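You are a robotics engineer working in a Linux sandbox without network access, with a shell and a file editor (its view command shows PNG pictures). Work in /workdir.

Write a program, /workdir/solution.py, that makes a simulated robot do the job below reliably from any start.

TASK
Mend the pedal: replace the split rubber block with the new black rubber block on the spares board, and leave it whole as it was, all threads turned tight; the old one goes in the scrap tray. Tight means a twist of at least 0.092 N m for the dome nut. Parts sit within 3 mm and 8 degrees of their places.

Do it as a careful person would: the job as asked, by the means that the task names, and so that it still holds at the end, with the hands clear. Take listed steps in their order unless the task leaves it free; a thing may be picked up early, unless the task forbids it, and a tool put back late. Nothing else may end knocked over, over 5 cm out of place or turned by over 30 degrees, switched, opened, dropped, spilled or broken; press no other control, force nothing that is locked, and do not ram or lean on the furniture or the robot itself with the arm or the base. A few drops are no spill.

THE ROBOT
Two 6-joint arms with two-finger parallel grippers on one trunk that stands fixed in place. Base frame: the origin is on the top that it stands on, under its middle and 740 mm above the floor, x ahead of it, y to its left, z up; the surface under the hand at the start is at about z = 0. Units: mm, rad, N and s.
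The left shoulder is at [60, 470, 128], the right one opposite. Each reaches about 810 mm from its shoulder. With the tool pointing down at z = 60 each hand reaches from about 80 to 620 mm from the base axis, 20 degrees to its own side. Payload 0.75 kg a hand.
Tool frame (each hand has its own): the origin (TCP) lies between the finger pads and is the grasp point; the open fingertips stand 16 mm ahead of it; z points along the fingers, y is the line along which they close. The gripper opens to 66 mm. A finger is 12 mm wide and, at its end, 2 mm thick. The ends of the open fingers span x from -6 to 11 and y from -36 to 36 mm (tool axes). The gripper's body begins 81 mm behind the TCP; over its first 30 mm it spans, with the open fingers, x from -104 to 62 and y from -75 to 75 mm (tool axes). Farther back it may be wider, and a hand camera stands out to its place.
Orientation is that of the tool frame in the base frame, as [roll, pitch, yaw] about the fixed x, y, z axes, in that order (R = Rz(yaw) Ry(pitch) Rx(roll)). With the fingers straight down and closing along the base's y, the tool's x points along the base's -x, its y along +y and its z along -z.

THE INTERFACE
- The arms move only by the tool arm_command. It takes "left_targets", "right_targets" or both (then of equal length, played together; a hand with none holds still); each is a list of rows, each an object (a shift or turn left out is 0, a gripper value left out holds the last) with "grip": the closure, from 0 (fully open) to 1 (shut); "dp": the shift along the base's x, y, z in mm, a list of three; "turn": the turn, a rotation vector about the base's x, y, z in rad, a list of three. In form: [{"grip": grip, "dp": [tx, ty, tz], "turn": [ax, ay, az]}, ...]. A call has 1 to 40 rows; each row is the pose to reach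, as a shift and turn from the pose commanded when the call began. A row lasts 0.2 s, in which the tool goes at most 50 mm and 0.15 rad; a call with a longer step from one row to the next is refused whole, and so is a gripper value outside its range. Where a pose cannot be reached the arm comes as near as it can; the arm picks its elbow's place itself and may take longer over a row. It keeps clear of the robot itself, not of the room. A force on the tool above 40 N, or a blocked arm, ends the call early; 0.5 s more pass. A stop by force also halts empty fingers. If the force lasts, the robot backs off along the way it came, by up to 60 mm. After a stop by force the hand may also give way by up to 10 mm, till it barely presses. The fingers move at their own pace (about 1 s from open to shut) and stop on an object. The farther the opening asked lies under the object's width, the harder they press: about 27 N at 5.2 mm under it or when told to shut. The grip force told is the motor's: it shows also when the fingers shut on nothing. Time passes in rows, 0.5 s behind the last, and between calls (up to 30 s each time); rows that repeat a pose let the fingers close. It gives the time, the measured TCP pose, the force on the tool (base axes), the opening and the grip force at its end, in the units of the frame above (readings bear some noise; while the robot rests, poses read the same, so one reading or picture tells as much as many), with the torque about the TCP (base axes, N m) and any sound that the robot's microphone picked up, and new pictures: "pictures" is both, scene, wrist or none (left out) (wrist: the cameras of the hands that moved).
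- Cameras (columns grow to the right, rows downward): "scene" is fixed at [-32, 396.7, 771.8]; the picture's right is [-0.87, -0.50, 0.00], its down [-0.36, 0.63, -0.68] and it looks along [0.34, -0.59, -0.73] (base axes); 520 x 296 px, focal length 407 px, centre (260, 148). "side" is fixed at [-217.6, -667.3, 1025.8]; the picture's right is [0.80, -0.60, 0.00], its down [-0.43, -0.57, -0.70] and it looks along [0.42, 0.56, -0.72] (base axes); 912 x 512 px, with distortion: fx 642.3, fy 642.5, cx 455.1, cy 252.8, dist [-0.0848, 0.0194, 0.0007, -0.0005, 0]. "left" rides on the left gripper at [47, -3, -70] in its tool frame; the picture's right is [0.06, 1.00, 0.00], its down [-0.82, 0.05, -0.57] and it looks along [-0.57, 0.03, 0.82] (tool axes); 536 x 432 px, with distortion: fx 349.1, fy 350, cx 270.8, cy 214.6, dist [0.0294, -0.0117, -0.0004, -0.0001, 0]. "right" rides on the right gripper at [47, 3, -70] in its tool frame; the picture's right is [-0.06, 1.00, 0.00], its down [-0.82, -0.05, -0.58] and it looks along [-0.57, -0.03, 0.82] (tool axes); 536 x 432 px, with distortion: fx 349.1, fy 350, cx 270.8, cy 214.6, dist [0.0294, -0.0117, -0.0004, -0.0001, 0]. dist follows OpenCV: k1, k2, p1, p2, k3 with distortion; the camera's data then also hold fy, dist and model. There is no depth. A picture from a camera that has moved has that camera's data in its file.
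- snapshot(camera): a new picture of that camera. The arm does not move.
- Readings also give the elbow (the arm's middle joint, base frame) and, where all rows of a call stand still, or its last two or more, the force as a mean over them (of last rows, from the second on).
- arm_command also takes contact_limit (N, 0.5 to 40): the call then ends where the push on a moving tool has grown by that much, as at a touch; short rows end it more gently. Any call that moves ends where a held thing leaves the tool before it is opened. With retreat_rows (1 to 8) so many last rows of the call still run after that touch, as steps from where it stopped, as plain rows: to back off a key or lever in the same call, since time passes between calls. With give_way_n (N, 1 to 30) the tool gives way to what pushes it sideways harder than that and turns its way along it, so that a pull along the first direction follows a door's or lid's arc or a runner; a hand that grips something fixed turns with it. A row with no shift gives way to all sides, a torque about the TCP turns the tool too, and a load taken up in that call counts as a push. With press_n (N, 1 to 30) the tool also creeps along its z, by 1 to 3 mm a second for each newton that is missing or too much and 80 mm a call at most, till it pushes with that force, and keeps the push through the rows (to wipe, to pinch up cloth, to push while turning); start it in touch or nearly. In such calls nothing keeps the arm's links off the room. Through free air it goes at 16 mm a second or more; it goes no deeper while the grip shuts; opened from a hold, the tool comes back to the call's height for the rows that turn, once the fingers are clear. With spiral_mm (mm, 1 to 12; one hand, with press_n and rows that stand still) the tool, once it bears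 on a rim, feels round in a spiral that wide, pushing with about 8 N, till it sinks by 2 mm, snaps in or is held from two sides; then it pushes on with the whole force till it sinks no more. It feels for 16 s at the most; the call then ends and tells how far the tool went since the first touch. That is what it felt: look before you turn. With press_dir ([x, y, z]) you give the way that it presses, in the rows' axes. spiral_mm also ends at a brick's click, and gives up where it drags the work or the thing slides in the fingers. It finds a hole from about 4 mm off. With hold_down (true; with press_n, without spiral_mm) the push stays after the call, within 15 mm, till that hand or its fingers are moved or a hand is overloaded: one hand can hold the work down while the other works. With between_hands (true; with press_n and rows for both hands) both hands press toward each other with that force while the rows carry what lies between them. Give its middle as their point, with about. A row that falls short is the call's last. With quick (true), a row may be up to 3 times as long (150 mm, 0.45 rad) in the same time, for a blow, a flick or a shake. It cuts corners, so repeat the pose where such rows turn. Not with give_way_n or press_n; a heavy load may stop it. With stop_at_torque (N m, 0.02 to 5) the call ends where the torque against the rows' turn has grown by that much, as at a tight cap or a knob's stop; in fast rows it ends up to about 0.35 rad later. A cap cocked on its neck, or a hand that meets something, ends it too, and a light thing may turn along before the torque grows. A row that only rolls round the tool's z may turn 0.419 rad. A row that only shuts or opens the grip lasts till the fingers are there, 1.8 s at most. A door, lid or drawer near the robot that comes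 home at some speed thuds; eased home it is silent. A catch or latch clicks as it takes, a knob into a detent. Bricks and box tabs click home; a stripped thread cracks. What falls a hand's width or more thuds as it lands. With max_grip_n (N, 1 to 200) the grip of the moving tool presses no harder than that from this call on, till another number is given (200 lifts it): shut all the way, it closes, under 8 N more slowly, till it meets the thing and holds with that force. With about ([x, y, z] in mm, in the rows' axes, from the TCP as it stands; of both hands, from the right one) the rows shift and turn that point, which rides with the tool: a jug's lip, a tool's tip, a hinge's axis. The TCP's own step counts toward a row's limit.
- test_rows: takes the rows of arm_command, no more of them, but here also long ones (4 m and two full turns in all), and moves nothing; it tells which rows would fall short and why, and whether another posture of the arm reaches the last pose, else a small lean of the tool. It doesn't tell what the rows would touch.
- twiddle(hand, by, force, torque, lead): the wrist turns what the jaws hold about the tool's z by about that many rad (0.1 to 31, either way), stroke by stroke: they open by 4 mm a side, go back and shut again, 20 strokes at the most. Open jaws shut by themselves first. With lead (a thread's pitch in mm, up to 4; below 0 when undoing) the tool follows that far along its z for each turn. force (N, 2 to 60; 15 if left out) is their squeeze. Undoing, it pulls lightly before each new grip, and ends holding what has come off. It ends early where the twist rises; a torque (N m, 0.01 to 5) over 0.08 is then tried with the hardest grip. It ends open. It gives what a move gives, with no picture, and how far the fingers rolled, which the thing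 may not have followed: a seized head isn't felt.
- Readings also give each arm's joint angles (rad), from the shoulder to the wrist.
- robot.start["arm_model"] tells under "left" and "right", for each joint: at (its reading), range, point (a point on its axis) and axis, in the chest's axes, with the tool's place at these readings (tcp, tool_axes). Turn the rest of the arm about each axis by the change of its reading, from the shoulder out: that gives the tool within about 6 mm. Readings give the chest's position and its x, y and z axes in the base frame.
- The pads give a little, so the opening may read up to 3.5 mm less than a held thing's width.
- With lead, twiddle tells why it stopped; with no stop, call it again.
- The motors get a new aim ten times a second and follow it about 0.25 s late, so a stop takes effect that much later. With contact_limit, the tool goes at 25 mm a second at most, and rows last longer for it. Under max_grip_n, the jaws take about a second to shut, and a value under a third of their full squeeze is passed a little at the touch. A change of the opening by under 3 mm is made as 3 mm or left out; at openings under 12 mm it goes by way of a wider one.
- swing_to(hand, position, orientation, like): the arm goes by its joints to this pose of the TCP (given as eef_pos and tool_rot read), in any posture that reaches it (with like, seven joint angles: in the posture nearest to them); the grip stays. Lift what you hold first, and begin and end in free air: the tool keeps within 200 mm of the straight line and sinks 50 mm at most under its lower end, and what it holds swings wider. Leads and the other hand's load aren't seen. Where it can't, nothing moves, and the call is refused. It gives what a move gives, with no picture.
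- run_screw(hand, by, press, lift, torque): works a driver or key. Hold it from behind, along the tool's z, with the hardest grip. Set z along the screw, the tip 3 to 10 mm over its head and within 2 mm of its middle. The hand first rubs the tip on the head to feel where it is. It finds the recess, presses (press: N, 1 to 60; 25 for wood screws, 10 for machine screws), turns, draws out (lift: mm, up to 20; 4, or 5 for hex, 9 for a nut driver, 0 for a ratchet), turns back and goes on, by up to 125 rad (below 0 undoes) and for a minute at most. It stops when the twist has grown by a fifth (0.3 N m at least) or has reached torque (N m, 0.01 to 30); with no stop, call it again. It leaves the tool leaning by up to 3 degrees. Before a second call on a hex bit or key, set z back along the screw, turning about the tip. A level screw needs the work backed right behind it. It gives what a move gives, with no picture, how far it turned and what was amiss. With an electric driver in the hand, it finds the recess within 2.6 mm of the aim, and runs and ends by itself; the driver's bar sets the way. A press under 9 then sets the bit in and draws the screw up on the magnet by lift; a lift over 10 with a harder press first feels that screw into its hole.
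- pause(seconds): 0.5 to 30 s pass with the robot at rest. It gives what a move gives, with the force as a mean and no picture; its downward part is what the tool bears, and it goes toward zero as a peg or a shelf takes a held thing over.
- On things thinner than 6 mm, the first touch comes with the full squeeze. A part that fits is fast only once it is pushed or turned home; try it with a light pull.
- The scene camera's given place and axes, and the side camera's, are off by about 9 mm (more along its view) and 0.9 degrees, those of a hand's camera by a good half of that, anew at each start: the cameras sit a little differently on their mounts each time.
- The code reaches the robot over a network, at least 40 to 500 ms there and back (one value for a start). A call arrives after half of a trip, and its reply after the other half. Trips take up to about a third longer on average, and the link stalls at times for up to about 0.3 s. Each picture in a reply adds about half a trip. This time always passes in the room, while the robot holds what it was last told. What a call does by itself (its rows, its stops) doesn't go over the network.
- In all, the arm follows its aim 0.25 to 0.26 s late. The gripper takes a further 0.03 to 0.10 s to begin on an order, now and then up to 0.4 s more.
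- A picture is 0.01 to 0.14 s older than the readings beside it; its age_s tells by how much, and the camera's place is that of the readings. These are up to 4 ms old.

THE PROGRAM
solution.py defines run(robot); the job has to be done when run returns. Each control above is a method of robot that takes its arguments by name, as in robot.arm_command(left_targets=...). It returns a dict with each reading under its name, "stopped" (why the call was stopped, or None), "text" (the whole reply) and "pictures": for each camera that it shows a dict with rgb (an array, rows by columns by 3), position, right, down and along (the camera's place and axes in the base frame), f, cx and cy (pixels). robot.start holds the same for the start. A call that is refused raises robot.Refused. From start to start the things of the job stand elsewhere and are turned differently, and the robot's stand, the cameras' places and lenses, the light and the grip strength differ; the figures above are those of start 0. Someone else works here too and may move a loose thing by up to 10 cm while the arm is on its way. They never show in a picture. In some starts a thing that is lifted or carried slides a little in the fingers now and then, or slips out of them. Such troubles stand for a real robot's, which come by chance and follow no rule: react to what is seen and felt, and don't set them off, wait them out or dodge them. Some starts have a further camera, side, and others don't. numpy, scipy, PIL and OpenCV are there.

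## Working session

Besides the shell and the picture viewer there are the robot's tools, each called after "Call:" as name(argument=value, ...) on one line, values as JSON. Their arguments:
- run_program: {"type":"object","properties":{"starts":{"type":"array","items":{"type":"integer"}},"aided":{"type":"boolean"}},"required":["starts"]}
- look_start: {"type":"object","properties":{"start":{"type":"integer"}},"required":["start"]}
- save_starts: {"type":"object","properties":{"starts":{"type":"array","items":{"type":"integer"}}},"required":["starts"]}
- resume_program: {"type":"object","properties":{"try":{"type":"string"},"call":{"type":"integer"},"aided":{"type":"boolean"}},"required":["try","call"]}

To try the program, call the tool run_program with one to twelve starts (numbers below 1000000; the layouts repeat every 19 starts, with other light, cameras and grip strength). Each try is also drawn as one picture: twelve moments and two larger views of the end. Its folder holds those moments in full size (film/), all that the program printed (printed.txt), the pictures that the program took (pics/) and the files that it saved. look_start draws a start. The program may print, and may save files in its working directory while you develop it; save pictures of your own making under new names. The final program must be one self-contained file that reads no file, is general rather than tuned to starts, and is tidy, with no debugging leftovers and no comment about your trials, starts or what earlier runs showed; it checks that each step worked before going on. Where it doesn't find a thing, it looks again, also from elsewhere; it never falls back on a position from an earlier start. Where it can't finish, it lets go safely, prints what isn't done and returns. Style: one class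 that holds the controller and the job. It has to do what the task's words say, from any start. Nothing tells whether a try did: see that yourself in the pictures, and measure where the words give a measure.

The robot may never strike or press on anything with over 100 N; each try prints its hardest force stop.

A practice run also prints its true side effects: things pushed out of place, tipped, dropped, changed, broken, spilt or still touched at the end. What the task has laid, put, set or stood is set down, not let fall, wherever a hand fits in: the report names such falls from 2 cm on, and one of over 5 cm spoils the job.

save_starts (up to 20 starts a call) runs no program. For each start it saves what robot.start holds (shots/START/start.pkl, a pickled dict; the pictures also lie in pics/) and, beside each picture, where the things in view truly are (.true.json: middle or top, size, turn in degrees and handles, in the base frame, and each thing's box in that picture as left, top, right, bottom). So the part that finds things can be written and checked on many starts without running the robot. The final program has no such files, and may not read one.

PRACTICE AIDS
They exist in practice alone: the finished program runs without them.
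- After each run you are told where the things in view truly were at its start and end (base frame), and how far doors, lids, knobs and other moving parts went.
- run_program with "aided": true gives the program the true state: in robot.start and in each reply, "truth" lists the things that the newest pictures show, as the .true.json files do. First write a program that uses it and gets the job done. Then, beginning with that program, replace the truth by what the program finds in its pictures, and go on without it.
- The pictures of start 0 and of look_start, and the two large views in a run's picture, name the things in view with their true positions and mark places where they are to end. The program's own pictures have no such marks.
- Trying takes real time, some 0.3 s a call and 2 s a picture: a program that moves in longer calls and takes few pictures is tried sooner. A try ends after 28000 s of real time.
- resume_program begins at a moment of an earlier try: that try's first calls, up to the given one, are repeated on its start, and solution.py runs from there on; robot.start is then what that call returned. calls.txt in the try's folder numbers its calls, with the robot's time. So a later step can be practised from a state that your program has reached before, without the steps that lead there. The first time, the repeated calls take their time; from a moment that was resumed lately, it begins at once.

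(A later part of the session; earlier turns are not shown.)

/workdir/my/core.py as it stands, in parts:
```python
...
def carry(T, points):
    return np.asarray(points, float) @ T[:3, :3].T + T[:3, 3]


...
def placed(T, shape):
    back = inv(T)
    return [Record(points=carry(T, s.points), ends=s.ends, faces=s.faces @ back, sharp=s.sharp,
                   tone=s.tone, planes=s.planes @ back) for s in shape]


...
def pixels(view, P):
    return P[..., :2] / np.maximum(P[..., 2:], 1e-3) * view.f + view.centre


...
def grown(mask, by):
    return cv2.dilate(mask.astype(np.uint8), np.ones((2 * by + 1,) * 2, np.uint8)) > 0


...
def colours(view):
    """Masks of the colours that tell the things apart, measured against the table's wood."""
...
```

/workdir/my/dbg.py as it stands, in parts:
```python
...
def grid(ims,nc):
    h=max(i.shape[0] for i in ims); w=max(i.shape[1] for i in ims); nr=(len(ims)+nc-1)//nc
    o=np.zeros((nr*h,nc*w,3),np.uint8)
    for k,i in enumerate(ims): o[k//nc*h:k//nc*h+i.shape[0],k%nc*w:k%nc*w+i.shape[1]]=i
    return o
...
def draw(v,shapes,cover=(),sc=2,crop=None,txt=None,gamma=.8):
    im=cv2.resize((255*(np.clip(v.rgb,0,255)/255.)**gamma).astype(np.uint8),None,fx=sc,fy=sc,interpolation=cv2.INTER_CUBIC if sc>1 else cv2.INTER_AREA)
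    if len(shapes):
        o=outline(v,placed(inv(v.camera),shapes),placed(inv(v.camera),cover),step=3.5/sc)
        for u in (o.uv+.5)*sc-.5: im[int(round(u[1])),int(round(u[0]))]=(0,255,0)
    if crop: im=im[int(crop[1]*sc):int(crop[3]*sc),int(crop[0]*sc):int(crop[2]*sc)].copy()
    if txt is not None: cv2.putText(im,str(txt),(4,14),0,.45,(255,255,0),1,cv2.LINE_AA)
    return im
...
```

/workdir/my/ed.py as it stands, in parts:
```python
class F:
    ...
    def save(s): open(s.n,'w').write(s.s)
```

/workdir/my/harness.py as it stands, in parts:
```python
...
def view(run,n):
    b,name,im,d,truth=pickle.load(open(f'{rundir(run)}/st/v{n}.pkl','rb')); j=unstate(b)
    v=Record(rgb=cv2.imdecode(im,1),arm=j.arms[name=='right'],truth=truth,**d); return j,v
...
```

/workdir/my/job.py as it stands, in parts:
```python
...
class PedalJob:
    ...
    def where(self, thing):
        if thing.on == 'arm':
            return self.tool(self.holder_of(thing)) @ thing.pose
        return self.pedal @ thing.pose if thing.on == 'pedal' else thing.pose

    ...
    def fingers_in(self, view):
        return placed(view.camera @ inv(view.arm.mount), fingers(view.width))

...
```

```bash
cd /workdir/my; sed -n 700,965p job.py; cat harness.py dbg.py l.sh ed.py plan.py kin.py
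```

```text
                return self.put(arm, place, goal[1])
            self.note('relay')
            self.set_down(arm, place)
        raise RuntimeError(f'there is no way to take the {thing.name} to its place')

    def set_down(self, arm, onward=None):
        place = self.free_place(arm.load, onward)
        goal = self.best_goal(arm, arm.load, arm.load.pose, place)
        if goal is None:
            raise RuntimeError(f'there is no room for the {arm.load.name}')
        self.put(arm, place, goal[1])

    # ------------------------------------------------------------ places

    def tray_place(self):
        """A place has goals, relative to its base, with their costs. A rod ends `entry` above the goal."""
        spots = [(x, y) for x in (-30, 0, 30) for y in (-15, 0, 15)]
        yaws = np.arange(8) * PI / 4
        return Record(base=self.tray, goals=[flat(x, y, 4 + 33, yaw) for x, y in spots for yaw in yaws],
                      costs=np.repeat(norm(spots, axis=1) / 300, len(yaws)), entry=0., steepest=1.)

    def free_place(self, thing, onward=None):
        """Spots of bare table, the better the roomier and the nearer to the pedal.

        onward: the place where the thing goes next; the arm nearest to it has to reach the spot.
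        """
        def distance(points):
            return np.min([(points @ s.planes[:, :3].T + s.planes[:, 3]).max(-1) for s in self.scene(thing)], axis=0)

        ways = [flat(z=-thing.hold.foot)]
        if abs(self.where(thing)[2, 2]) < .7:
            ways += [thing.rests[-1] @ spun(Z, roll) for roll in (0, PI)]
        goals = np.array([flat(*spot) for spot in CELLS[::5, ::5][self.free[::5, ::5] > 20]]).reshape(-1, 1, 4, 4)
        goals = (goals @ [spun(Z, k * PI / 4) @ way for way in ways for k in range(8)]).reshape(-1, 4, 4)
        spots, corners = goals[:, :3, 3] * (1, 1, 0), thing.shape[0].points[::2]
        corners = np.vstack([corners, corners / 2, 0 * Z])
        under = (corners @ goals[:, :3, :3].transpose(0, 2, 1) + spots[:, None]) * (1, 1, 0) + Z / 2
        cells = np.clip(((under - CELLS[0, 0]) / CELL).round().astype(int), 0, np.array(CELLS.shape) - 1)
        room = np.minimum(distance(under) - 12, self.free[cells[..., 0], cells[..., 1]]).min(1)
        costs = (norm(spots - self.pedal[:3, 3], axis=1) / 500 - np.minimum(room, 45) / 100
                 - np.minimum(distance(spots + Z * 115), 115) / 150 + 5 * (goals[:, 2, 2] < .5))
        spans = {arm.name: norm((spots - arm.shoulder)[:, :2], axis=1) for arm in self.arms}
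        if onward and onward.base:
            arm = self.nearer_arm(self.where(onward.base) @ onward.goals[0])
            costs += np.maximum(spans[arm.name] - 530, 0) / 60
        order = np.argsort(costs)
        best = sorted({k for span in spans.values() for lying in (False, True) for k in
                       order[((room > 12) & (span < 560) & ((goals[:, 2, 2] < .5) == lying))[order]][:160]})
        if not best:
            raise RuntimeError(f'there is no room for the {thing.name}')
        return Record(base=None, goals=goals[best], costs=costs[best] - costs.min(), entry=0., steepest=1.)

    def rod_place(self, thing):
        goals = [thing.seat @ twin for twin in thing.hold.twins if twin[2, 2] > 0]
        return Record(base=self.holder, goals=goals, costs=np.zeros(len(goals)),
                      entry=ROD_TOP - thing.seat[2, 3] - thing.hold.foot, steepest=.4 if thing.shape is NUT else .7)

    def nearer_arm(self, pose):
        return min(self.arms, key=lambda arm: norm(pose[:3, 3] - arm.shoulder))

    # ------------------------------------------------------------ the nuts

    def wrench(self, arm, nut, roll):
        """The tool's pose on a nut that is on its rod, with the last joint at roll."""
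        hold = nut.hold
        q = reach_for(arm.shoulder, pointing_down(carry(self.where(nut), Z * (hold.pinch - hold.depth + TIP))))
        T = forward(arm.shoulder, np.r_[q[:5], roll])
        return frame(carry(self.where(nut), Z * hold.pinch), T[:3, :3]) @ flat(z=hold.depth - TIP)

    def free_roll(self, arm, nut):
        """The widest range of the last joint in which the hand turns freely on a nut."""
        rolls, scene = np.linspace(-2.85, 2.85, 39), self.scene(nut)
        free = [apart(placed(self.wrench(arm, nut, roll), HAND_BODY), scene) > 14 for roll in rolls]
        runs = [[roll for roll, _ in run] for clear, run in itertools.groupby(zip(rolls, free), lambda pair: pair[1])
                if clear]
        run = max(runs, key=len, default=[])
        if len(run) < 10:
            raise RuntimeError(f'there is no room to turn the {nut.name}')
        return run[0], run[-1]

    def on_flats(self, arm, nut, limits):
        """The angle of the last joint, just inside the first limit, at which the fingers face the nut's flats."""
        turned = yaw_of(inv(self.wrench(arm, nut, limits[0])) @ self.where(nut))
        way = np.sign(limits[1] - limits[0])
        return limits[0] + way * (way * turned % HEX)

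    def come_to_nut(self, nut, way):
        """Gives the arm whose open fingers are now round the nut, and its limits for turning that way."""
        self.find(nut)
        arm = self.nearer_arm(self.where(nut))
        limits = self.free_roll(arm, nut)[::way]
        self.come_to(arm, nut, lambda: self.wrench(arm, nut, self.on_flats(arm, nut, limits)))
        return arm, limits

    def grip_nut(self, arm, nut, limits):
        """Takes a new grip on a nut, at the first limit of the last joint."""
        if self.width(arm) < nut.hold.opening - 4:
            self.grip(arm, nut.hold.opening)
        roll = self.on_flats(arm, nut, limits)
        self.follow(arm, self.roll(self.joints(arm), roll))
        if norm(gap(self.wrench(arm, nut, roll), self.tool(arm))[:3]) > 1.5:
            self.go(arm, self.wrench(arm, nut, roll), near=1.5, tries=3)
        self.close_on(arm, nut)

    def turn_nut(self, arm, nut, to, step=.4, **options):
        """Turns the gripped nut till the last joint is at an angle, and tells whether it got there."""
        q = self.joints(arm)
        through = self.follow(arm, self.roll(q, to, step), **options)
        angle = q[5] - self.joints(arm)[5]
        height = np.clip(nut.pose[2, 3] + angle / (2 * PI) * PITCH, NUT_SEAT, NUT_FREE)
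        nut.pose = flat(*nut.seat[:2, 3], height, yaw_of(nut.pose) + angle)
        return through

    def undo(self, nut):
        """Unscrews a nut, and ends holding it over its rod."""
        arm, limits = self.come_to_nut(nut, -1)
        turns = (NUT_FREE - nut.pose[2, 3]) / PITCH + .35
        while turns > -4:
            self.grip_nut(arm, nut, limits)
            turns -= (self.joints(arm)[5] - limits[1]) / (2 * PI)
            self.turn_nut(arm, nut, limits[1])
            self.note('undo', nut.pose[2, 3], self.reading[arm.name + '_wrist_force'], self.width(arm))
            if turns < 0:
                before = self.tool(arm)
                self.rise(arm, 20, 4)
                self.note('pull', gap(self.tool(arm), before), self.reading[arm.name + '_wrist_force'], self.width(arm))
                if self.tool(arm)[2, 3] - before[2, 3] > 13.5 and self.holds(arm, nut):
                    nut.pose = inv(self.pedal) @ self.tool(arm) @ inv(before) @ self.where(nut)
                    return self.take(arm, nut)
                if self.holds(arm, nut):
                    self.follow(arm, self.line(arm, self.joints(arm), before, 4))
        raise RuntimeError(f'the {nut.name} does not come off')

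    def pull_on(self, arm, nut, limits):
        """Turns a nut on a little with a new grip, and gives the twist that this took."""
        roll = min(self.joints(arm)[5] - .7, limits[1] - HEX - .3)
        self.grip_nut(arm, nut, (max(roll, limits[0]), limits[1]))
        twists = []
        for _ in range(3):
            self.turn_nut(arm, nut, self.joints(arm)[5] + .07, .05)
            twists.append(self.reading[arm.name + '_wrist_torque'][2])
        self.note('twist', twists, self.width(arm))
        if np.mean(twists) > TIGHT:
            nut.pose = nut.pose @ spun(Z, .14)
        return np.mean(twists)

    def do_up(self, nut):
        """Screws a nut down till it is tight, and gives the twist; None if it jams or finds no thread."""
        arm, limits = self.come_to_nut(nut, 1)
        snug, twists, turns = nut.pose[2, 3] < NUT_SEAT + 1.5, [0, 0], 0
        while min(twists[-2:]) < TIGHT and turns < 11 and len(twists) < 16:
            if snug:
                twists.append(self.pull_on(arm, nut, limits))
                snug = twists[-1] > TIGHT / 2
            else:
                self.grip_nut(arm, nut, limits)
                turns += (limits[1] - self.joints(arm)[5]) / (2 * PI)
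                snug = not self.turn_nut(arm, nut, limits[1], .4 if nut.pose[2, 3] > NUT_SEAT + 2 else .2,
                                         stop_at_torque=.11)
                self.note('do up', nut.pose[2, 3], snug, self.reading[arm.name + '_wrist_torque'][2], self.width(arm))
        self.grip(arm, nut.hold.opening)
        self.withdraw(arm)
        view = self.look(arm)
        self.see_pedal(view, nut)
        down = self.track(view, nut) and nut.pose[2, 3] < NUT_SEAT + 3
        return twists[-1] if down and min(twists[-2:]) >= TIGHT else None

    # ------------------------------------------------------------ the steps

    def take_off(self, thing):
        """Takes a nut or the plate off the pedal, and sets it down on the table."""
        self.find(thing)
        if thing.on == 'pedal' and thing.shape is NUT:
            self.undo(thing)
        if thing.on == 'arm':
            self.set_down(self.holder_of(thing), self.rod_place(thing))
        elif thing.on == 'pedal':
            self.bring(thing, self.free_place(thing, self.rod_place(thing)))

    def scrap(self, thing):
        for _ in range(2):
            self.find(thing)
            self.find(self.tray)
            if thing.on == 'table' and self.support(thing.pose[:3, 3], thing) == 4:
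                return
            self.bring(thing, self.tray_place())
        raise RuntimeError(f'the {thing.name} does not stay in the tray')

    def put_on(self, thing):
        """Sets a block or the plate on its rods, and checks that it sits there."""
        for _ in range(3):
            self.find(thing)
            if thing.on == 'pedal':
                offs = [gap(thing.pose, goal) for goal in self.rod_place(thing).goals]
                if any(norm(off[:3]) < 3 and norm(off[3:]) < .12 for off in offs):
                    thing.pose = flat(*thing.seat[:3, 3], yaw_of(thing.pose))
                    return
            self.bring(thing, self.rod_place(thing))
        raise RuntimeError(f'the {thing.name} does not sit right')

    def fasten(self, nut):
        self.find(nut)
        if nut.on != 'pedal':
            self.bring(nut, self.rod_place(nut))
            nut.pose = flat(*nut.seat[:3, 3], yaw_of(nut.pose))
        twist = self.do_up(nut)
        if twist is None:
            self.undo(nut)
            raise RuntimeError(f'the {nut.name} did not run down its thread')
        print(f'The {nut.name} is tight at about {twist:.2f} N m.')

    def recover(self):
        """After a mishap: notes what has been lost, lifts the hands clear and doubts what it knew."""
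        self.reading = self.robot.pause(seconds=.5)
        for arm in self.arms:
            if arm.load and not self.holds(arm, arm.load):
                arm.load.sure = False
                self.leave(arm)
            if not arm.load:
                self.grip(arm, max(22, self.width(arm) + 6) if self.width(arm) < 55 else 66)
            if self.tool(arm)[2, 3] < 225:
                self.rise(arm, 235 - self.tool(arm)[2, 3], 8)
            self.reset(arm, self.motors(arm)[0])
        self.holder.sure = False
        for thing in self.things:
            thing.sure &= thing.on != 'table'

    def attempt(self, step, *things):
        """Runs a step till it works, and tells whether it did."""
        for self.tries in range(7):
            try:
                if self.tries:
                    self.recover()
                step(*things)
                return True
            except (RuntimeError, self.robot.Refused) as trouble:
                self.note('TROUBLE', trouble)
                print(f'Trouble: {trouble}.')
        return False

    def clear_off(self):
        """Sets down what is still held, and takes both hands away from the work."""
        for arm in self.arms:
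            if arm.load:
                self.set_down(arm)
        for arm in self.arms:
            if norm(self.joints(arm) - self.home(arm)) > .2:
                self.travel(arm, self.home(arm))

    def run(self):
        first, second = self.nuts
        steps = [('find the pedal', self.get_ready),
                 ('find the scrap tray', self.find, self.tray),
                 ('find the new block', self.find, self.new),
                 ('take off the first nut', self.take_off, first),
                 ('take off the second nut', self.take_off, second),
                 ('take off the end plate', self.take_off, self.plate),
                 ('put the split block in the tray', self.scrap, self.old),
                 ('fit the new block', self.put_on, self.new),
                 ('fit the end plate', self.put_on, self.plate),
                 ('fasten the second nut', self.fasten, second),
                 ('fasten the first nut', self.fasten, first)]
        while steps and self.attempt(*steps[0][1:]):
            del steps[0]
        self.attempt(self.clear_off)
        print('Not done: ' + '; '.join(step[0] for step in steps) + '.' if steps else 'The pedal is mended.')
import pickle,time,os,traceback,copy
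from dbg import *
class Logged:
    """records calls"""
    def __init__(s,r): s.r=r; s.start=r.start; s.Refused=r.Refused; s.n=0; s.f=open('log.txt','w'); s.truth=None
    def __getattr__(s,name):
        def call(**k):
            s.n+=1
            try: o=getattr(s.r,name)(**k)
            except s.Refused as e:
                s.note(f'#{s.n} {name} REFUSED',e); raise
            if name=='snapshot': s.truth=o.get('truth')
            h=k.get('hand') or ('left' if 'left_targets' in k else 'right' if 'right_targets' in k else None)
            if h and h+'_width' in o:
                keep=[l for l in o['text'].split('\n') if not l.startswith(('left_','right_','chest','t:','left joints','right joints'))]
                ex={a:b for a,b in k.items() if not a.endswith('_targets') and name!='swing_to'}
                s.f.write(f"#{s.n} {name[:3]} {h[0]} r{len(k.get(h+'_targets',[]))} {ex or ''} t {o['t']} p {o[h+'_eef_pos']} F {o[h+'_wrist_force']} Tz {o[h+'_wrist_torque'][2]} w {o[h+'_width']} g {o[h+'_gripper_force']} q6 {o[h+'_joint angles'][6]} {'!! '+' / '.join(keep) if keep else ''}\n")
            else: s.f.write(f"#{s.n} {name} {k if name!='test_rows' else o['text']}\n")
            s.f.flush(); return o
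        return call
    def note(s,*a): print(*a,file=s.f); s.f.flush()
from job import *
NAMES={'holder':'pedal holder','end plate':'pedal end plate','first dome nut':'dome nut','second dome nut':'dome nut','split block':'split rubber block','new block':'black rubber block','sound block':'black rubber block','scrap tray':'scrap tray'}
MID={'holder':67,'end plate':5.2,'first dome nut':7.7,'second dome nut':7.7,'scrap tray':15}
class Dev(PedalJob):
    skip=0
    def note(s,*a): s.robot.note('   ',*a)
    def state(s):
        d={k:v for k,v in s.__dict__.items() if k not in('robot','views','pedal_fits','reading')}
        d['reading']={k:v for k,v in s.reading.items() if k!='pictures'}; d['calls']=s.robot.n
        fits=[a.finger_fits for a in s.arms]
        for a in s.arms: a.finger_fits=[]
        b=pickle.dumps(d)
        for a,f in zip(s.arms,fits): a.finger_fits=f
        return b
    def look(s,arm):
        v=super().look(arm)
        os.makedirs('st',exist_ok=True)
        pickle.dump((s.state(),arm.name,cv2.imencode('.webp',v.rgb,[cv2.IMWRITE_WEBP_QUALITY,101])[1],{k:x for k,x in v.__dict__.items() if k not in('rgb','arm')},s.robot.truth),open(f'st/v{s.robot.n}.pkl','wb'))
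        if s.robot.truth and s.free is not None and len(s.pedal_fits)!=1 and getattr(s,'step',0)>0:
            for t in s.things:
                c=[u for u in s.robot.truth if u['name']==NAMES.get(t.name) and 'centre' in u]
                if t.on and c:
                    p=carry(s.where(t),Z*MID.get(t.name,0)); u=min(c,key=lambda u:norm(p-u['centre'])); e=np.array(u['centre'])-p
                    key=(t.name,tuple(u['centre']))
                    if t.on=='arm' or (norm(e)>9 and (len(c)>1 or not u['name'].startswith(('dome','black'))) and key not in s.__dict__.setdefault('told',set())):
                        s.note('truth' if t.on=='arm' else 'OFF',t.name,t.on,u['centre'],'yaw',u['yaw'],'tilt',u.get('tilt'),'err',e.round(1)); s.__dict__.setdefault('told',set()).add(key)
        return v
    def attempt(s,step,*things):
        k=s.step=getattr(s,'count',0); 
        if k<s.skip: s.count=k+1; return True
        os.makedirs('st',exist_ok=True)
        open(f'st/s{k}.pkl','wb').write(s.state())
        if k==1: pickle.dump([{a:b for a,b in v.__dict__.items() if a!='arm'}|{'name':v.arm.name} for v in s.views],open('st/views.pkl','wb'))
        s.robot.note('STEP',k,step.__name__,[t.name for t in things],'after call',s.robot.n,'t',s.reading['t'])
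        s.count=k+1
        if k>=getattr(s,'stop',99): raise SystemExit
        return super().attempt(step,*things)
def rundir(run): return sorted(glob.glob(f'/workdir/runs/{run}*'))[0]
def unstate(b,robot=None,cls=Dev):
    j=cls.__new__(cls); j.__dict__.update(pickle.loads(b)); j.views=[]; j.pedal_fits=[]
    if robot is not None: j.robot=Logged(robot); j.robot.n=j.calls; j.reading={**j.reading,**robot.start}
    else: j.robot=Record(note=print,n=j.calls)
    return j
def restore(run,k,robot=None,cls=Dev):
    d=rundir(run); j=unstate(open(f'{d}/st/s{k}.pkl','rb').read(),robot,cls)
    if os.path.exists(d+'/st/views.pkl'):
        j.views=[Record(arm=j.arms[v['name']=='right'],**v) for v in pickle.load(open(d+'/st/views.pkl','rb'))]
    j.skip=k; j.count=0
    return j
def view(run,n):
    b,name,im,d,truth=pickle.load(open(f'{rundir(run)}/st/v{n}.pkl','rb')); j=unstate(b)
    v=Record(rgb=cv2.imdecode(im,1),arm=j.arms[name=='right'],truth=truth,**d); return j,v
def go(j):
    try: j.run()
    except SystemExit: pass
    except Exception: j.note('CRASH',traceback.format_exc()); print(traceback.format_exc())
from core import *
import pickle,glob
def grid(ims,nc):
    h=max(i.shape[0] for i in ims); w=max(i.shape[1] for i in ims); nr=(len(ims)+nc-1)//nc
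    o=np.zeros((nr*h,nc*w,3),np.uint8)
    for k,i in enumerate(ims): o[k//nc*h:k//nc*h+i.shape[0],k%nc*w:k%nc*w+i.shape[1]]=i
    return o
def save(im,n='z1.png'): cv2.imwrite('/workdir/my/'+n,np.ascontiguousarray(im[...,::-1]))
def draw(v,shapes,cover=(),sc=2,crop=None,txt=None,gamma=.8):
    im=cv2.resize((255*(np.clip(v.rgb,0,255)/255.)**gamma).astype(np.uint8),None,fx=sc,fy=sc,interpolation=cv2.INTER_CUBIC if sc>1 else cv2.INTER_AREA)
    if len(shapes):
        o=outline(v,placed(inv(v.camera),shapes),placed(inv(v.camera),cover),step=3.5/sc)
        for u in (o.uv+.5)*sc-.5: im[int(round(u[1])),int(round(u[0]))]=(0,255,0)
    if crop: im=im[int(crop[1]*sc):int(crop[3]*sc),int(crop[0]*sc):int(crop[2]*sc)].copy()
    if txt is not None: cv2.putText(im,str(txt),(4,14),0,.45,(255,255,0),1,cv2.LINE_AA)
    return im
np.set_printoptions(linewidth=200,suppress=True,precision=2)
#!/bin/bash
# l.sh run [width] : short log of a run (exact folder name if there is one)
ds=/workdir/runs/${1}; [ -d $ds ] || ds=$(ls -d /workdir/runs/${1}*)
for d in $ds; do echo $d
grep -v "^    go \|^    cal " $d/log.txt | grep "^[^#]\|!!\|REFUSED" | sed 's/  */ /g; s/\[ /[/g; s/ \]/]/g; s/; the commanded.*//; s/ p \[.*Tz/ Tz/' | cut -c1-${2:-160}; done
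class F:
    def __init__(s,n): s.n=n; s.s=open(n).read()
    def rep(s,a,b):
        assert s.s.count(a)==1,(s.s.count(a),a)
        s.s=s.s.replace(a,b)
    def between(s,a,b,new):
        assert s.s.count(a)==1,(s.s.count(a),a)
        i=s.s.index(a); k=s.s.index(b,i); s.s=s.s[:i]+new+s.s[k:]
    def save(s): open(s.n,'w').write(s.s)
from harness import *
import kin,sys
class Sim(Dev):
    def motors(s,arm): q=getattr(arm,'q',None); q=s.home(arm) if q is None else q; return q,forward(arm.shoulder,q)
    def width(s,arm): return arm.load.hold.across-1 if arm.load else 40
    def note(s,*a): pass
    def find(s,t): pass
    def pick(s,arm,thing,grasp):
        T=s.where(thing)@grasp
        q=reach_for(arm.shoulder,T@flat(z=-50)); arm.q=None
        if q is None or s.route(arm,q) is None: s.out.append('NOROUTE')
        arm.q=reach_for(arm.shoulder,T); s.take(arm,thing)
        s.out.append(f"{thing.name[:3]}:{arm.name[0]}{rotvec((grasp @ spun(Y, PI))[:3, :3])[1]:.1f}"+('s' if norm(grasp[:3,3]-Z*thing.hold.pinch)>TIP-thing.hold.depth+.1 else ''))
    def put(s,arm,place,goal):
        G=s.where(place.base)@goal if place.base else goal
        T=G@inv(arm.load.pose); arm.q=reach_for(arm.shoulder,flat(z=30)@s.tool(arm))
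        q=reach_for(arm.shoulder,flat(z=place.entry+22)@T)
        if q is None or s.route(arm,q) is None: s.out.append('NOROUTE2')
        arm.q=reach_for(arm.shoulder,T); s.leave(arm); arm.q=None
        if not place.base: s.out.append(f'({G[0,3]:.0f},{G[1,3]:.0f})')
    def undo(s,nut):
        arm=s.nearer_arm(s.where(nut)); lim=s.free_roll(arm,nut); r=s.on_flats(arm,nut,lim); T=s.wrench(arm,nut,r)
        arm.q=reach_for(arm.shoulder,T,r); s.take(arm,nut); s.out.append(f'undo:{arm.name[0]} {lim[1]-lim[0]:.1f} {np.arccos(min(1,-T[2,2])):.2f}')
def make(st):
    d=pickle.load(open(f'/workdir/shots/{st}/start.pkl','rb'))
    j=Sim(Record(start=d)); th=kin.truth(st); j.out=[]
    g=lambda n:[t for t in th if t['name']==n]
    P=lambda t,z=0:flat(*t['centre'][:2],z,np.radians(t['yaw']))
    j.pedal=P(g('pedal holder')[0]); j.pedal_found=True
    if carry(inv(j.pedal),g('split rubber block')[0]['centre'])[0]<0: j.pedal=j.pedal@spun(Z,PI)
    tr=g('scrap tray') or g('scrap tray top'); j.tray.pose=P(tr[0]); j.tray.on='table'
    b=[t for t in g('black rubber block') if t['centre'][2]<60][0]; j.new.pose=P(b,b['centre'][2])@spun(Y,np.radians(b['tilt'])); j.new.on='table'
    if g('spares board'): j.board.pose=P(g('spares board')[0]); j.board.on='table'
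    l=g('pedal leaflet')[0]; j.leaflet.pose=flat(*l['centre'][:2],0,np.radians(l['yaw']+90))@flat(-96.5); j.leaflet.on='table'
    m=(CELLS[...,0]>60)&(CELLS[...,0]<480)&(np.abs(CELLS[...,1])<360)&(norm(CELLS-j.pedal[:3,3],axis=2)>80)
    j.free=cv2.distanceTransform(m.view(np.uint8),cv2.DIST_L2,5)*CELL
    return j
if __name__=='__main__':
  for st in map(int,sys.argv[1:]):
    j=make(st); t=time.time()
    try:
        for x in j.nuts+[j.plate]: j.take_off(x)
        j.scrap(j.old); j.put_on(j.new); j.put_on(j.plate)
        for n in j.nuts[::-1]: j.bring(n,j.rod_place(n))
    except RuntimeError as e: j.out.append('ERR '+str(e))
    print(st,f'{time.time()-t:.0f}s',' '.join(j.out),flush=True)
import numpy as np,pickle,json
from scipy.spatial.transform import Rotation as Rot
from scipy.optimize import least_squares
class Arm:
    def __init__(s,m,chest):
        s.at=np.array(m['at']); s.rng=np.array(m['range']); s.pt=np.array(m['point'])+chest; s.ax=np.array(m['axis'])
        s.T0=np.eye(4); s.T0[:3,:3]=Rot.from_matrix(np.array(m['tool_axes']).T).as_matrix(); s.T0[:3,3]=np.array(m['tcp'])+chest
    def fk(s,q):
        T=np.eye(4)
        for i in range(7):
            if i==2: continue
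            R=Rot.from_rotvec(s.ax[i]/np.linalg.norm(s.ax[i])*(q[i]-s.at[i])).as_matrix()
            A=np.eye(4);A[:3,:3]=R;A[:3,3]=s.pt[i]-R@s.pt[i]; T=T@A
        return T@s.T0
def truth(s):
    th={}
    for c in ['scene','side','left','right']:
        try: d=json.load(open(f'/workdir/shots/{s}/pics/000_{c}.true.json'))
        except: continue
        for t in d['things']:
            if 'centre' in t: th[(t['name'],tuple(t['centre']))]=t
            elif 'top' in t: th[(t['name']+' top',tuple(t['top']))]=dict(t,centre=t['top'],name=t['name']+' top')
    return list(th.values())
if __name__=='__main__':
    d=pickle.load(open('/workdir/shots/0/start.pkl','rb'))
    for h in ['left','right']:
        a=Arm(d['arm_model'][h],np.array(d['chest position']))
        P=a.pt
        print(h,np.linalg.norm(P[3]-P[1]),np.linalg.norm(P[5]-P[3]),np.linalg.norm(a.T0[:3,3]-P[5]))
        print(a.fk(np.zeros(7)).round(2))
    for s in range(19):
        o=[]
        for t in truth(s):
            if t['name'] in('dome nut','scrap tray top') or (t['name']=='black rubber block' and t['centre'][2]<60):
                c=np.array(t['centre'][:2]); o.append((t['name'][:5],-c[1],int(np.linalg.norm(c-[60,470])),int(np.linalg.norm(c-[60,-470]))))
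        print(s,[(a,c,d) for a,b,c,d in sorted(o)])
```

```bash
cd /workdir; my/l.sh 023_start11 170 | grep -v "undo\|pedal 0\|^ hover" | head -90; ls runs/023_start11
```

```text
/workdir/runs/023_start11
STEP 0 get_ready [] after call 0 t 0.0
 misfits [3.91 4.5 2.79 2.26 5.7 2.29 2.37 3.71] [-0. -5.05 -8.24 -29.44 -59.37 47.49]
 misfits [3.93 4.54 2.78 2.37 5.62 2.25 2.42 3.69 2.29 1.74 1.8 2.22 1.77 1.78 2.54] [-4.29 2.47 0.52 -19.94 -11.35 23.1]
 paler [1.64 0.62 1.16 1.06 0.21 0.13 1.6 1.71]
STEP 1 find ['scrap tray'] after call 57 t 142.1
 match 0.96 0.83 [222.85 -111.57 0.] 0.9999999999999999
 track scrap tray 0.67 255 0.99 [2.16 1.05 -3.74 0.17 0.4 2.54]
STEP 2 find ['new block'] after call 59 t 149.8
 match 0.93 1.02 [234.31 110.04 12.] 6.123233995736766e-17
 track new block 0.61 88 0.94 [0.49 -1.19 -1.23 0.11 0.1 0.85]
STEP 3 take_off ['first dome nut'] after call 62 t 165.1
 OFF new block table [224.0, 114.0, 12.0] yaw -12.0 tilt 90 err [-10.8 5.1 1.2]
 pull [-0.7 -0.75 18.5 0. -0. 0.01] [0.9, 0.2, -1.8] 11.2
 truth first dome nut arm [108.0, 282.0, 26.0] yaw -106.0 tilt 1 err [-11.9 2.6 -2.9]
 load 0.29 63 [-0.35 -0.03 0.56 -0.01 0.16 -0.01]
 truth first dome nut arm [108.0, 281.0, 13.0] yaw -106.0 tilt 1 err [-11.7 1.3 0.1]
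 load 0.27 64 [0.09 0.05 -0.11 -0.01 0.21 0.03]
 lower [1.37 -1.65 3.37 -0.63 0.02 0.54] [-3.0, 5.3, 18.4]
 OFF first dome nut table [109.0, 280.0, 8.0] yaw -106.0 tilt 0 err [-12.4 1.6 -0.1]
 track first dome nut 0.4 80 0.76 [-0.73 -0.57 0.21 -0.02 -0.01 2.89]
STEP 4 take_off ['second dome nut'] after call 145 t 295.9
 pull [-1.22 -0.66 17.81 -0. 0. 0.01] [0.3, -0.1, -1.7] 11.2
 truth second dome nut arm [292.0, 64.0, 28.0] yaw -45.0 tilt 1 err [-7.8 4. -1.1]
 load 0.49 66 [0.8 -0.01 -0.61 -0. 0.09 0.01]
 truth second dome nut arm [291.0, 64.0, 12.0] yaw -45.0 tilt 0 err [-8.3 4.2 -1.1]
 load 0.44 66 [0.12 -0.05 -0.09 0.01 -0.03 -0.04]
 lower [1.59 -0.93 5.07 -0.51 -0.37 0.26] [-2.0, 0.9, 8.1]
 OFF second dome nut table [293.0, 63.0, 8.0] yaw -45.0 tilt 0 err [-8.5 3.9 -1.8]
 track second dome nut 0.61 75 0.91 [-0.25 -0.47 0.28 0. 0.01 -0.37]
STEP 5 take_off ['end plate'] after call 203 t 415.7
 grasp end plate left [0. -0. 0.] [0. 0. 19.2]
 truth end plate arm [69.0, 281.0, 25.0] yaw -90.0 tilt 1 err [-11.3 1. -0.9]
 load 0.66 228 [-0.16 -0.04 0.9 0.02 -0.06 0.11]
 truth end plate arm [68.0, 281.0, 11.0] yaw -90.0 tilt 1 err [-11.1 1.1 1.1]
 load 0.68 229 [0.09 -0.02 -0.17 0.01 0.11 0.01]
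 lower [0.44 -0.13 2.51 -0.29 0.18 0.28] [-0.7, 6.6, 21.3]
 OFF end plate table [69.0, 281.0, 6.0] yaw -89.0 tilt 0 err [-11.5 1.1 1.3]
 track end plate 0.6 204 0.89 [-0.65 -0.44 -0.53 0.01 -0.07 0.35]
STEP 6 scrap ['split block'] after call 228 t 445.3
 grasp split block right [0. -0. 0.] [0. 0. 24.2]
 truth split block arm [220.0, -107.0, 56.0] yaw 148.0 tilt 1 err [-5.8 2.4 1.7]
 load 0.56 120 [-2.5 0.07 2.37 -0.25 -1.37 0.27]
 track scrap tray 0.56 175 0.92 [-0.6 -1.6 0. 0.37 -0.18 -0.34]
 truth split block arm [215.0, -109.0, 42.0] yaw 149.0 tilt 2 err [-8.5 3.9 4.2]
 load 0.6 119 [-0.29 0.01 0.29 -0.14 0.2 0.1]
 track scrap tray 0.44 169 0.88 [0.63 -1.02 0.73 0.55 0.08 1.71]
 lower [0.71 1.56 1.98 0.21 -0.04 -0.29] [-1.0, -1.1, 5.7]
 OFF split block table [217.0, -107.0, 37.0] yaw 150.0 tilt 0 err [-9. 5.3 4.]
 track split block 0.55 72 0.79 [-4.01 3.37 1.73 -0.04 0.02 -0.04]
STEP 7 put_on ['new block'] after call 255 t 489.3
 grasp new block left [0. -0.95 0.] [-5.04 0. 21.61]
 track new block 0.53 106 0.85 [-1.37 -0.98 2.29 0.02 0.02 -0.88]
 track new block 0.63 129 0.4 [-0.29 -0.33 3.06 0.03 0.01 -0.16]
 TROUBLE the new block is not where it was
 match 0.81 1.03 [233.71 111.69 12.] 6.123233995736766e-17
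 track new block 0.63 67 0.82 [0.16 -2.05 -0.84 0.03 0.03 0.4]
 grasp new block left [0. -0.95 0.] [-5.04 0. 21.61]
 track new block 0.55 105 0.85 [-0.24 -1.42 2.25 0.02 -0. -0.09]
 track new block 0.59 132 0.44 [0.53 2.34 2.85 0.02 0.01 -0.38]
 track new block 0.5 166 0.31 [0.01 -1. 0.46 0.04 -0.01 0.01]
 TROUBLE the new block is not where it was
 match 0.81 1.03 [233.29 109.75 12.] 6.123233995736766e-17
 track new block 0.68 79 0.82 [0.05 1.23 -0.51 0.08 0.14 -0.1]
 grasp new block left [0. -0.95 0.] [-5.04 0. 21.61]
 track new block 0.56 98 0.88 [0.35 -3.7 1.91 0.03 -0.02 -0.03]
 track new block 0.58 136 0.4 [0.35 2.87 3.13 0.02 0.01 0.04]
 TROUBLE the new block is not where it was
 match 0.87 1.03 [233.21 110.55 12.] 6.123233995736766e-17
 track new block 0.71 64 0.87 [-0.16 0.12 -0.61 -0.03 0.04 0.07]
 grasp new block left [0. -0.95 0.] [-5.04 0. 21.61]
 track new block 0.58 103 0.92 [0.42 -2.78 2.14 0.02 0. -0.27]
 track new block 0.64 129 0.38 [0.38 -1.12 2.87 0.03 0. 0.2]
 TROUBLE the new block is not where it was
 match 0.76 1.03 [233.48 109.83 12.] 6.123233995736766e-17
 track new block 0.65 83 0.75 [-0.59 -0.41 0.67 0.03 0.15 -0.03]
 grasp new block left [0. -0.95 0.] [-5.04 0. 21.61]
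 track new block 0.62 105 0.92 [0.37 -1.38 2.31 0.02 -0. 0.04]
 track new block 0.6 132 0.48 [0.97 2.05 1.64 0.02 -0. 0.03]
 track new block 0.53 161 0.28 [-0.19 -0.99 -0.25 0.05 -0.02 -0.04]
 TROUBLE the new block is not where it was
 match 0.91 1.04 [233.25 110.5 12.] 6.123233995736766e-17
 track new block 0.71 66 0.92 [-0.32 -1.2 0.25 0.02 0.08 -0.01]
 grasp new block left [0. -0.95 0.] [-5.04 0. 21.61]
 track new block 0.6 103 0.9 [0.85 -1.39 2.23 0.03 0. 0.08]
 track new block 0.6 136 0.41 [0.19 2.1 2.17 0.01 0. -0.1]
 track new block 0.52 164 0.32 [-0.14 -0.8 0.07 0.05 -0.02 0.04]
 TROUBLE the new block is not where it was
 match 0.89 1.03 [232.84 111.48 12.] 6.123233995736766e-17
 track new block 0.68 67 0.9 [0.69 -0.51 -0.63 -0.02 0.04 -0.08]
calls.txt
film
film.png
log.txt
pics
printed.txt
solution.py
st
```

```bash
cd /workdir/my; ls ../runs/023_start11/st | sort -V | tr '\n' ' '; cat > t14.py <<'E'
from harness import *
import sys
run=sys.argv[1]; ims=[]
for n in map(int,sys.argv[2:]):
    j,v=view(run,n)
    sh=[s for t in j.things if t.on and t.hold is not None for s in placed(j.where(t),t.shape)]
    ims.append(draw(v,sh,j.fingers_in(v),sc=1,txt=n))
save(grid(ims,3))
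E
grep -n "snap" ../runs/023_start11/log.txt | sed -n '48,62p'
```

```text
s0.pkl s1.pkl s2.pkl s3.pkl s4.pkl s5.pkl s6.pkl s7.pkl s8.pkl v5.pkl v7.pkl v9.pkl v11.pkl v15.pkl v17.pkl v19.pkl v21.pkl v24.pkl v26.pkl v28.pkl v30.pkl v32.pkl v34.pkl v36.pkl v38.pkl v42.pkl v44.pkl v46.pkl v48.pkl v50.pkl v52.pkl v54.pkl v56.pkl v59.pkl v62.pkl v65.pkl v67.pkl v137.pkl v141.pkl v145.pkl v150.pkl v152.pkl v194.pkl v199.pkl v203.pkl v206.pkl v209.pkl v214.pkl v219.pkl v224.pkl v228.pkl v233.pkl v236.pkl v241.pkl v246.pkl v251.pkl v255.pkl v260.pkl v262.pkl v270.pkl v272.pkl v275.pkl v277.pkl v279.pkl v287.pkl v289.pkl v293.pkl v295.pkl v303.pkl v305.pkl v308.pkl v311.pkl v319.pkl v321.pkl v325.pkl v328.pkl v333.pkl v341.pkl v343.pkl v346.pkl v349.pkl v354.pkl v362.pkl v364.pkl v367.pkl v369.pkl views.pkl 414:#255 snapshot {'camera': 'right'}
425:#260 snapshot {'camera': 'left'}
429:#262 snapshot {'camera': 'left'}
439:#270 snapshot {'camera': 'left'}
441:#272 snapshot {'camera': 'left'}
448:#275 snapshot {'camera': 'left'}
452:#277 snapshot {'camera': 'left'}
456:#279 snapshot {'camera': 'left'}
466:#287 snapshot {'camera': 'left'}
468:#289 snapshot {'camera': 'left'}
477:#293 snapshot {'camera': 'left'}
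481:#295 snapshot {'camera': 'left'}
491:#303 snapshot {'camera': 'left'}
493:#305 snapshot {'camera': 'left'}
500:#308 snapshot {'camera': 'left'}
```

```bash
cd /workdir/my; python t14.py 023_start11 260 262 275 277 279 270
```

```text
(no output)
```

View /workdir/my/z1.png

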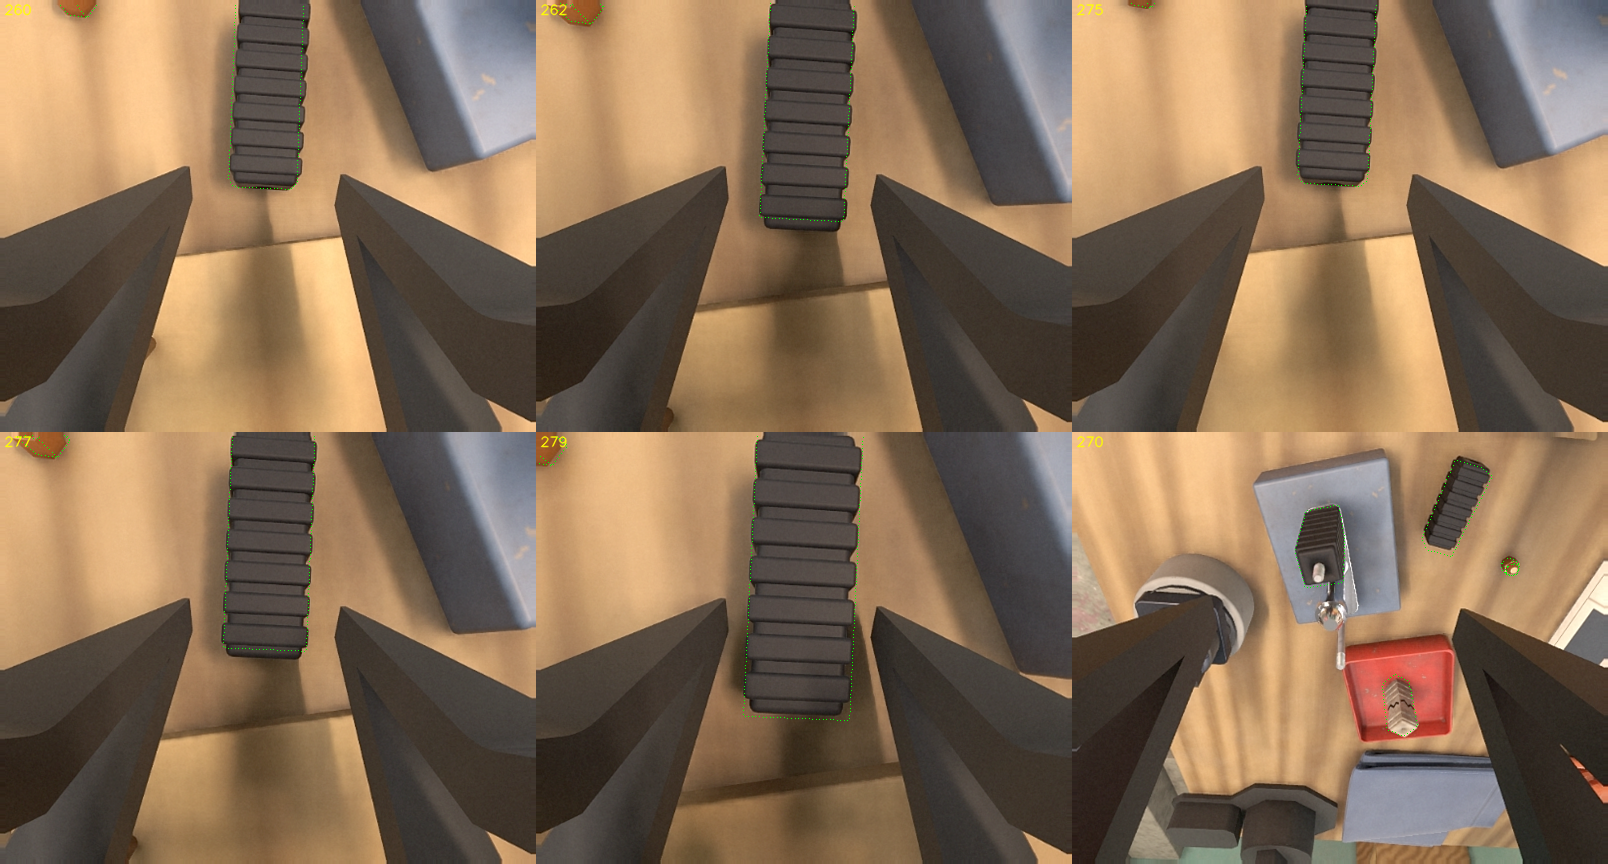

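```bash
cd /workdir; my/l.sh 023_start2 130 | grep -v "undo\|pedal 0\|^ hover\|^ load\|^ truth\|^ lower" | sed -n '8,200p' | cut -c1-110 | awk 'NR<75'; grep -n "snap\|STEP\|TROUBLE" runs/023_start2/log.txt | tail -60 | awk '{printf "%s ", $1} END {print ""}'
```

```text
 track scrap tray 0.49 233 0.95 [2.64 3.29 -3.08 -0.53 0.03 -0.75]
STEP 2 find ['new block'] after call 58 t 158.5
 match 0.97 1.03 [223.23 149.56 45.] 1.0
 track new block 0.59 76 0.9 [-0.19 0.46 -1.61 -0.04 0.04 -4.68]
STEP 3 take_off ['first dome nut'] after call 61 t 172.2
 pull [-0.51 0.08 16.87 -0. 0. 0.01] [-0.4, 0.8, -1.0] 11.0
 track first dome nut 0.59 74 0.68 [-0.44 0.38 -0.27 0.03 -0.04 -0.23]
STEP 4 take_off ['second dome nut'] after call 121 t 296.6
 pull [1.9 -0.36 13.23 0.02 -0.01 0.01] [-1.5, -1.0, -1.8] 11.0
#184 arm r r15 t 419.0 Tz 0.01 w 0.0 g 24.6 q6 0.55 !! stopped in row 7 (right hand): the held thing left the 
 TROUBLE the right arm was stopped: stopped in row 7 (right hand): the held thing left the tool
 pull [-1.96 1.44 10.48 0.02 -0.01 0.01] [1.2, 2.4, -0.9] 11.0
 TROUBLE the fingers missed the second dome nut
 OFF second dome nut pedal [435.0, -102.0, 6.0] yaw -22.0 tilt 90 err [80.5 -98.4 -131.4]
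 track second dome nut 0.07 67 0.0 [0.44 -0.45 1.46 -0.07 0.06 3.92]
 TROUBLE the second dome nut is not to be seen
 track second dome nut 0.08 53 0.0 [0.47 -0.55 1.43 0.04 0.09 5.08]
 match 0.51 0.75 [439.76 310.51 6.5] 6.123233995736766e-17
 TROUBLE the second dome nut is not to be seen
 track second dome nut 0.08 68 0.0 [0.78 -0.03 0.24 -0.01 0.06 5.82]
 match 0.67 0.32 [205.18 255.01 18.5] 6.123233995736765e-17
 track second dome nut 0.4 14 0.57 [-0.37 -2.23 0.04 -0. -0. 3.26]
STEP 5 take_off ['end plate'] after call 317 t 687.8
 grasp end plate right [0. -0. 0.] [0. 0. 19.2]
 OFF second dome nut table [184.0, -19.0, 8.0] yaw -44.0 tilt 0 err [-19.6 -279.4 -10.5]
 track end plate 0.71 202 0.87 [-0.26 -0.74 0.07 -0.03 0.11 0.42]
STEP 6 scrap ['split block'] after call 342 t 728.6
 match 0.92 0.8 [248.65 -228.67 0.] 1.0
 track scrap tray 0.53 200 0.94 [2.02 0.7 -0.65 0. 0.42 0.38]
 grasp split block right [0. -0. 0.] [0. 0. 24.2]
 track scrap tray 0.62 97 0.97 [0.75 1.23 1.07 -0.06 -0.31 -1.34]
 track scrap tray 0.6 85 0.96 [0.12 -0.14 -0.07 -0.07 -0.24 -0.12]
 track split block 0.63 70 0.9 [-4.24 1.11 2.02 -0.05 -0.02 -0.13]
STEP 7 put_on ['new block'] after call 369 t 770.2
 match 0.96 1.03 [223.49 149.47 45.] 1.0
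 track new block 0.61 77 0.9 [-0.34 0.63 -1.35 -0.06 0.04 -4.47]
 grasp new block right [0. -0.4 0.] [-2.41 0. 23.71]
 track new block 0.85 94 0.95 [-1.29 -3.29 -2.65 -0.14 -0.27 2.61]
 track new block 0.67 128 0.95 [1.56 0.5 -0.77 0.12 -0.06 -0.37]
 track new block 0.51 164 0.95 [-1.22 -0.37 0.53 0. -0.1 4.17]
 felt [0.71 0.47 6.07 0.65 -0.05 -0.34] [1.3, 2.2, 0.3]
 TROUBLE the new block does not go onto its rod
 track new block 0.69 114 0.92 [-0.44 -1.1 -0.58 1.26 -0.77 1.64]
STEP 8 put_on ['end plate'] after call 434 t 886.5
 match 0.84 1.03 [100.6 -143.25 0.] 1.0
 track end plate 0.6 165 0.87 [-0.36 0.9 -0.56 -0.2 -0.03 -0.03]
 grasp end plate right [0. -0. 0.] [0. 0. 19.2]
 track end plate 0.69 182 0.88 [0.4 -1.65 -1.5 -0.2 0.02 0.47]
 track end plate 0.67 216 0.87 [-0.31 1.64 0.27 -0.19 0.13 -0.41]
 track end plate 0.64 257 0.86 [0.11 0.56 -0.57 -0.12 0. -0.05]
#446 arm r r24 t 906.7 Tz -0.01 w 0.0 g 25.4 q6 -0.086 !! stopped in row 5 (right hand): the held thing left t
 TROUBLE the right arm was stopped: stopped in row 5 (right hand): the held thing left the tool
 OFF end plate table [103.0, -148.0, 6.0] yaw -97.0 tilt 0 err [4.2 -2.2 -101.8]
 match 0.78 1.02 [97.27 -145.65 0.] 1.0
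 track end plate 0.67 162 0.83 [0.87 0. -0.92 -0.04 -0.04 -2.42]
 grasp end plate right [0. -0. 0.] [0. 0. 19.2]
 track end plate 0.73 182 0.88 [-0.85 -0.58 -0.82 -0.18 0.09 0.33]
 track end plate 0.67 219 0.87 [0.21 0.28 0.16 -0.13 0.14 -0.19]
 track end plate 0.66 258 0.86 [-0.1 0.77 -1.06 -0.16 0.16 -0.11]
 track end plate 0.68 204 1.0 [1.4 0.71 -1.66 0.39 0.46 0.32]
STEP 9 fasten ['second dome nut'] after call 483 t 964.8
 TROUBLE the second dome nut is not to be seen
 TROUBLE the second dome nut is not to be seen
 TROUBLE the second dome nut is not to be seen
 TROUBLE the second dome nut is not to be seen
 match 0.6 0.62 [209.03 247.61 6.5] 6.123233995736766e-17
 track second dome nut 0.37 11 0.7 [3.76 -2.59 0.02 -0. -0. -3.38]
 TROUBLE there is no way to take the second dome nut to its place
 TROUBLE the second dome nut is not to be seen
 TROUBLE the second dome nut is not to be seen
STEP 10 clear_off [] after call 689 t 1393.2
835:#534 838:#537 839: 848:#546 851:#549 854:#552 856:#554 858:#556 860:#558 864:#562 866:#564 868:#566 870:#568 871: 878:#575 881:#578 884:#581 886:#583 888:#585 890:#587 894:#591 896:#593 898:#595 900:#597 901: 908:#604 911:#607 914:#610 916:#612 918:#614 920:#616 924:#620 926:#622 928:#624 930:#626 933:#629 936: 945:#638 948:#641 951:#644 953:#646 955:#648 957:#650 961:#654 963:#656 965:#658 967:#660 968: 975:#667 978:#670 981:#673 983:#675 985:#677 987:#679 991:#683 993:#685 995:#687 997:#689 998: 999:STEP 
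```

```bash
cd /workdir/my; cat > t15.py <<'E'
from harness import *
import sys
run=sys.argv[1]; ims=[]
P=np.array(eval(sys.argv[2]),float)
for n in map(int,sys.argv[3:]):
    j,v=view(run,n)
    im=v.rgb.copy(); m=colours(v)['copper']
    im[grown(m,1)&~m]=(0,255,0)
    u=pixels(v,carry(inv(v.camera),P)); cv2.circle(im,tuple(int(x) for x in np.clip(u,-5000,5000)),22,(0,255,255),1)
    cv2.putText(im,str(n),(4,14),0,.45,(255,255,0),1,cv2.LINE_AA)
    ims.append(im)
save(grid(ims,3))
E
python t15.py 023_start2 "(435,-102,6)" 552 554 558 562 564 568
```

```text
(no output)
```

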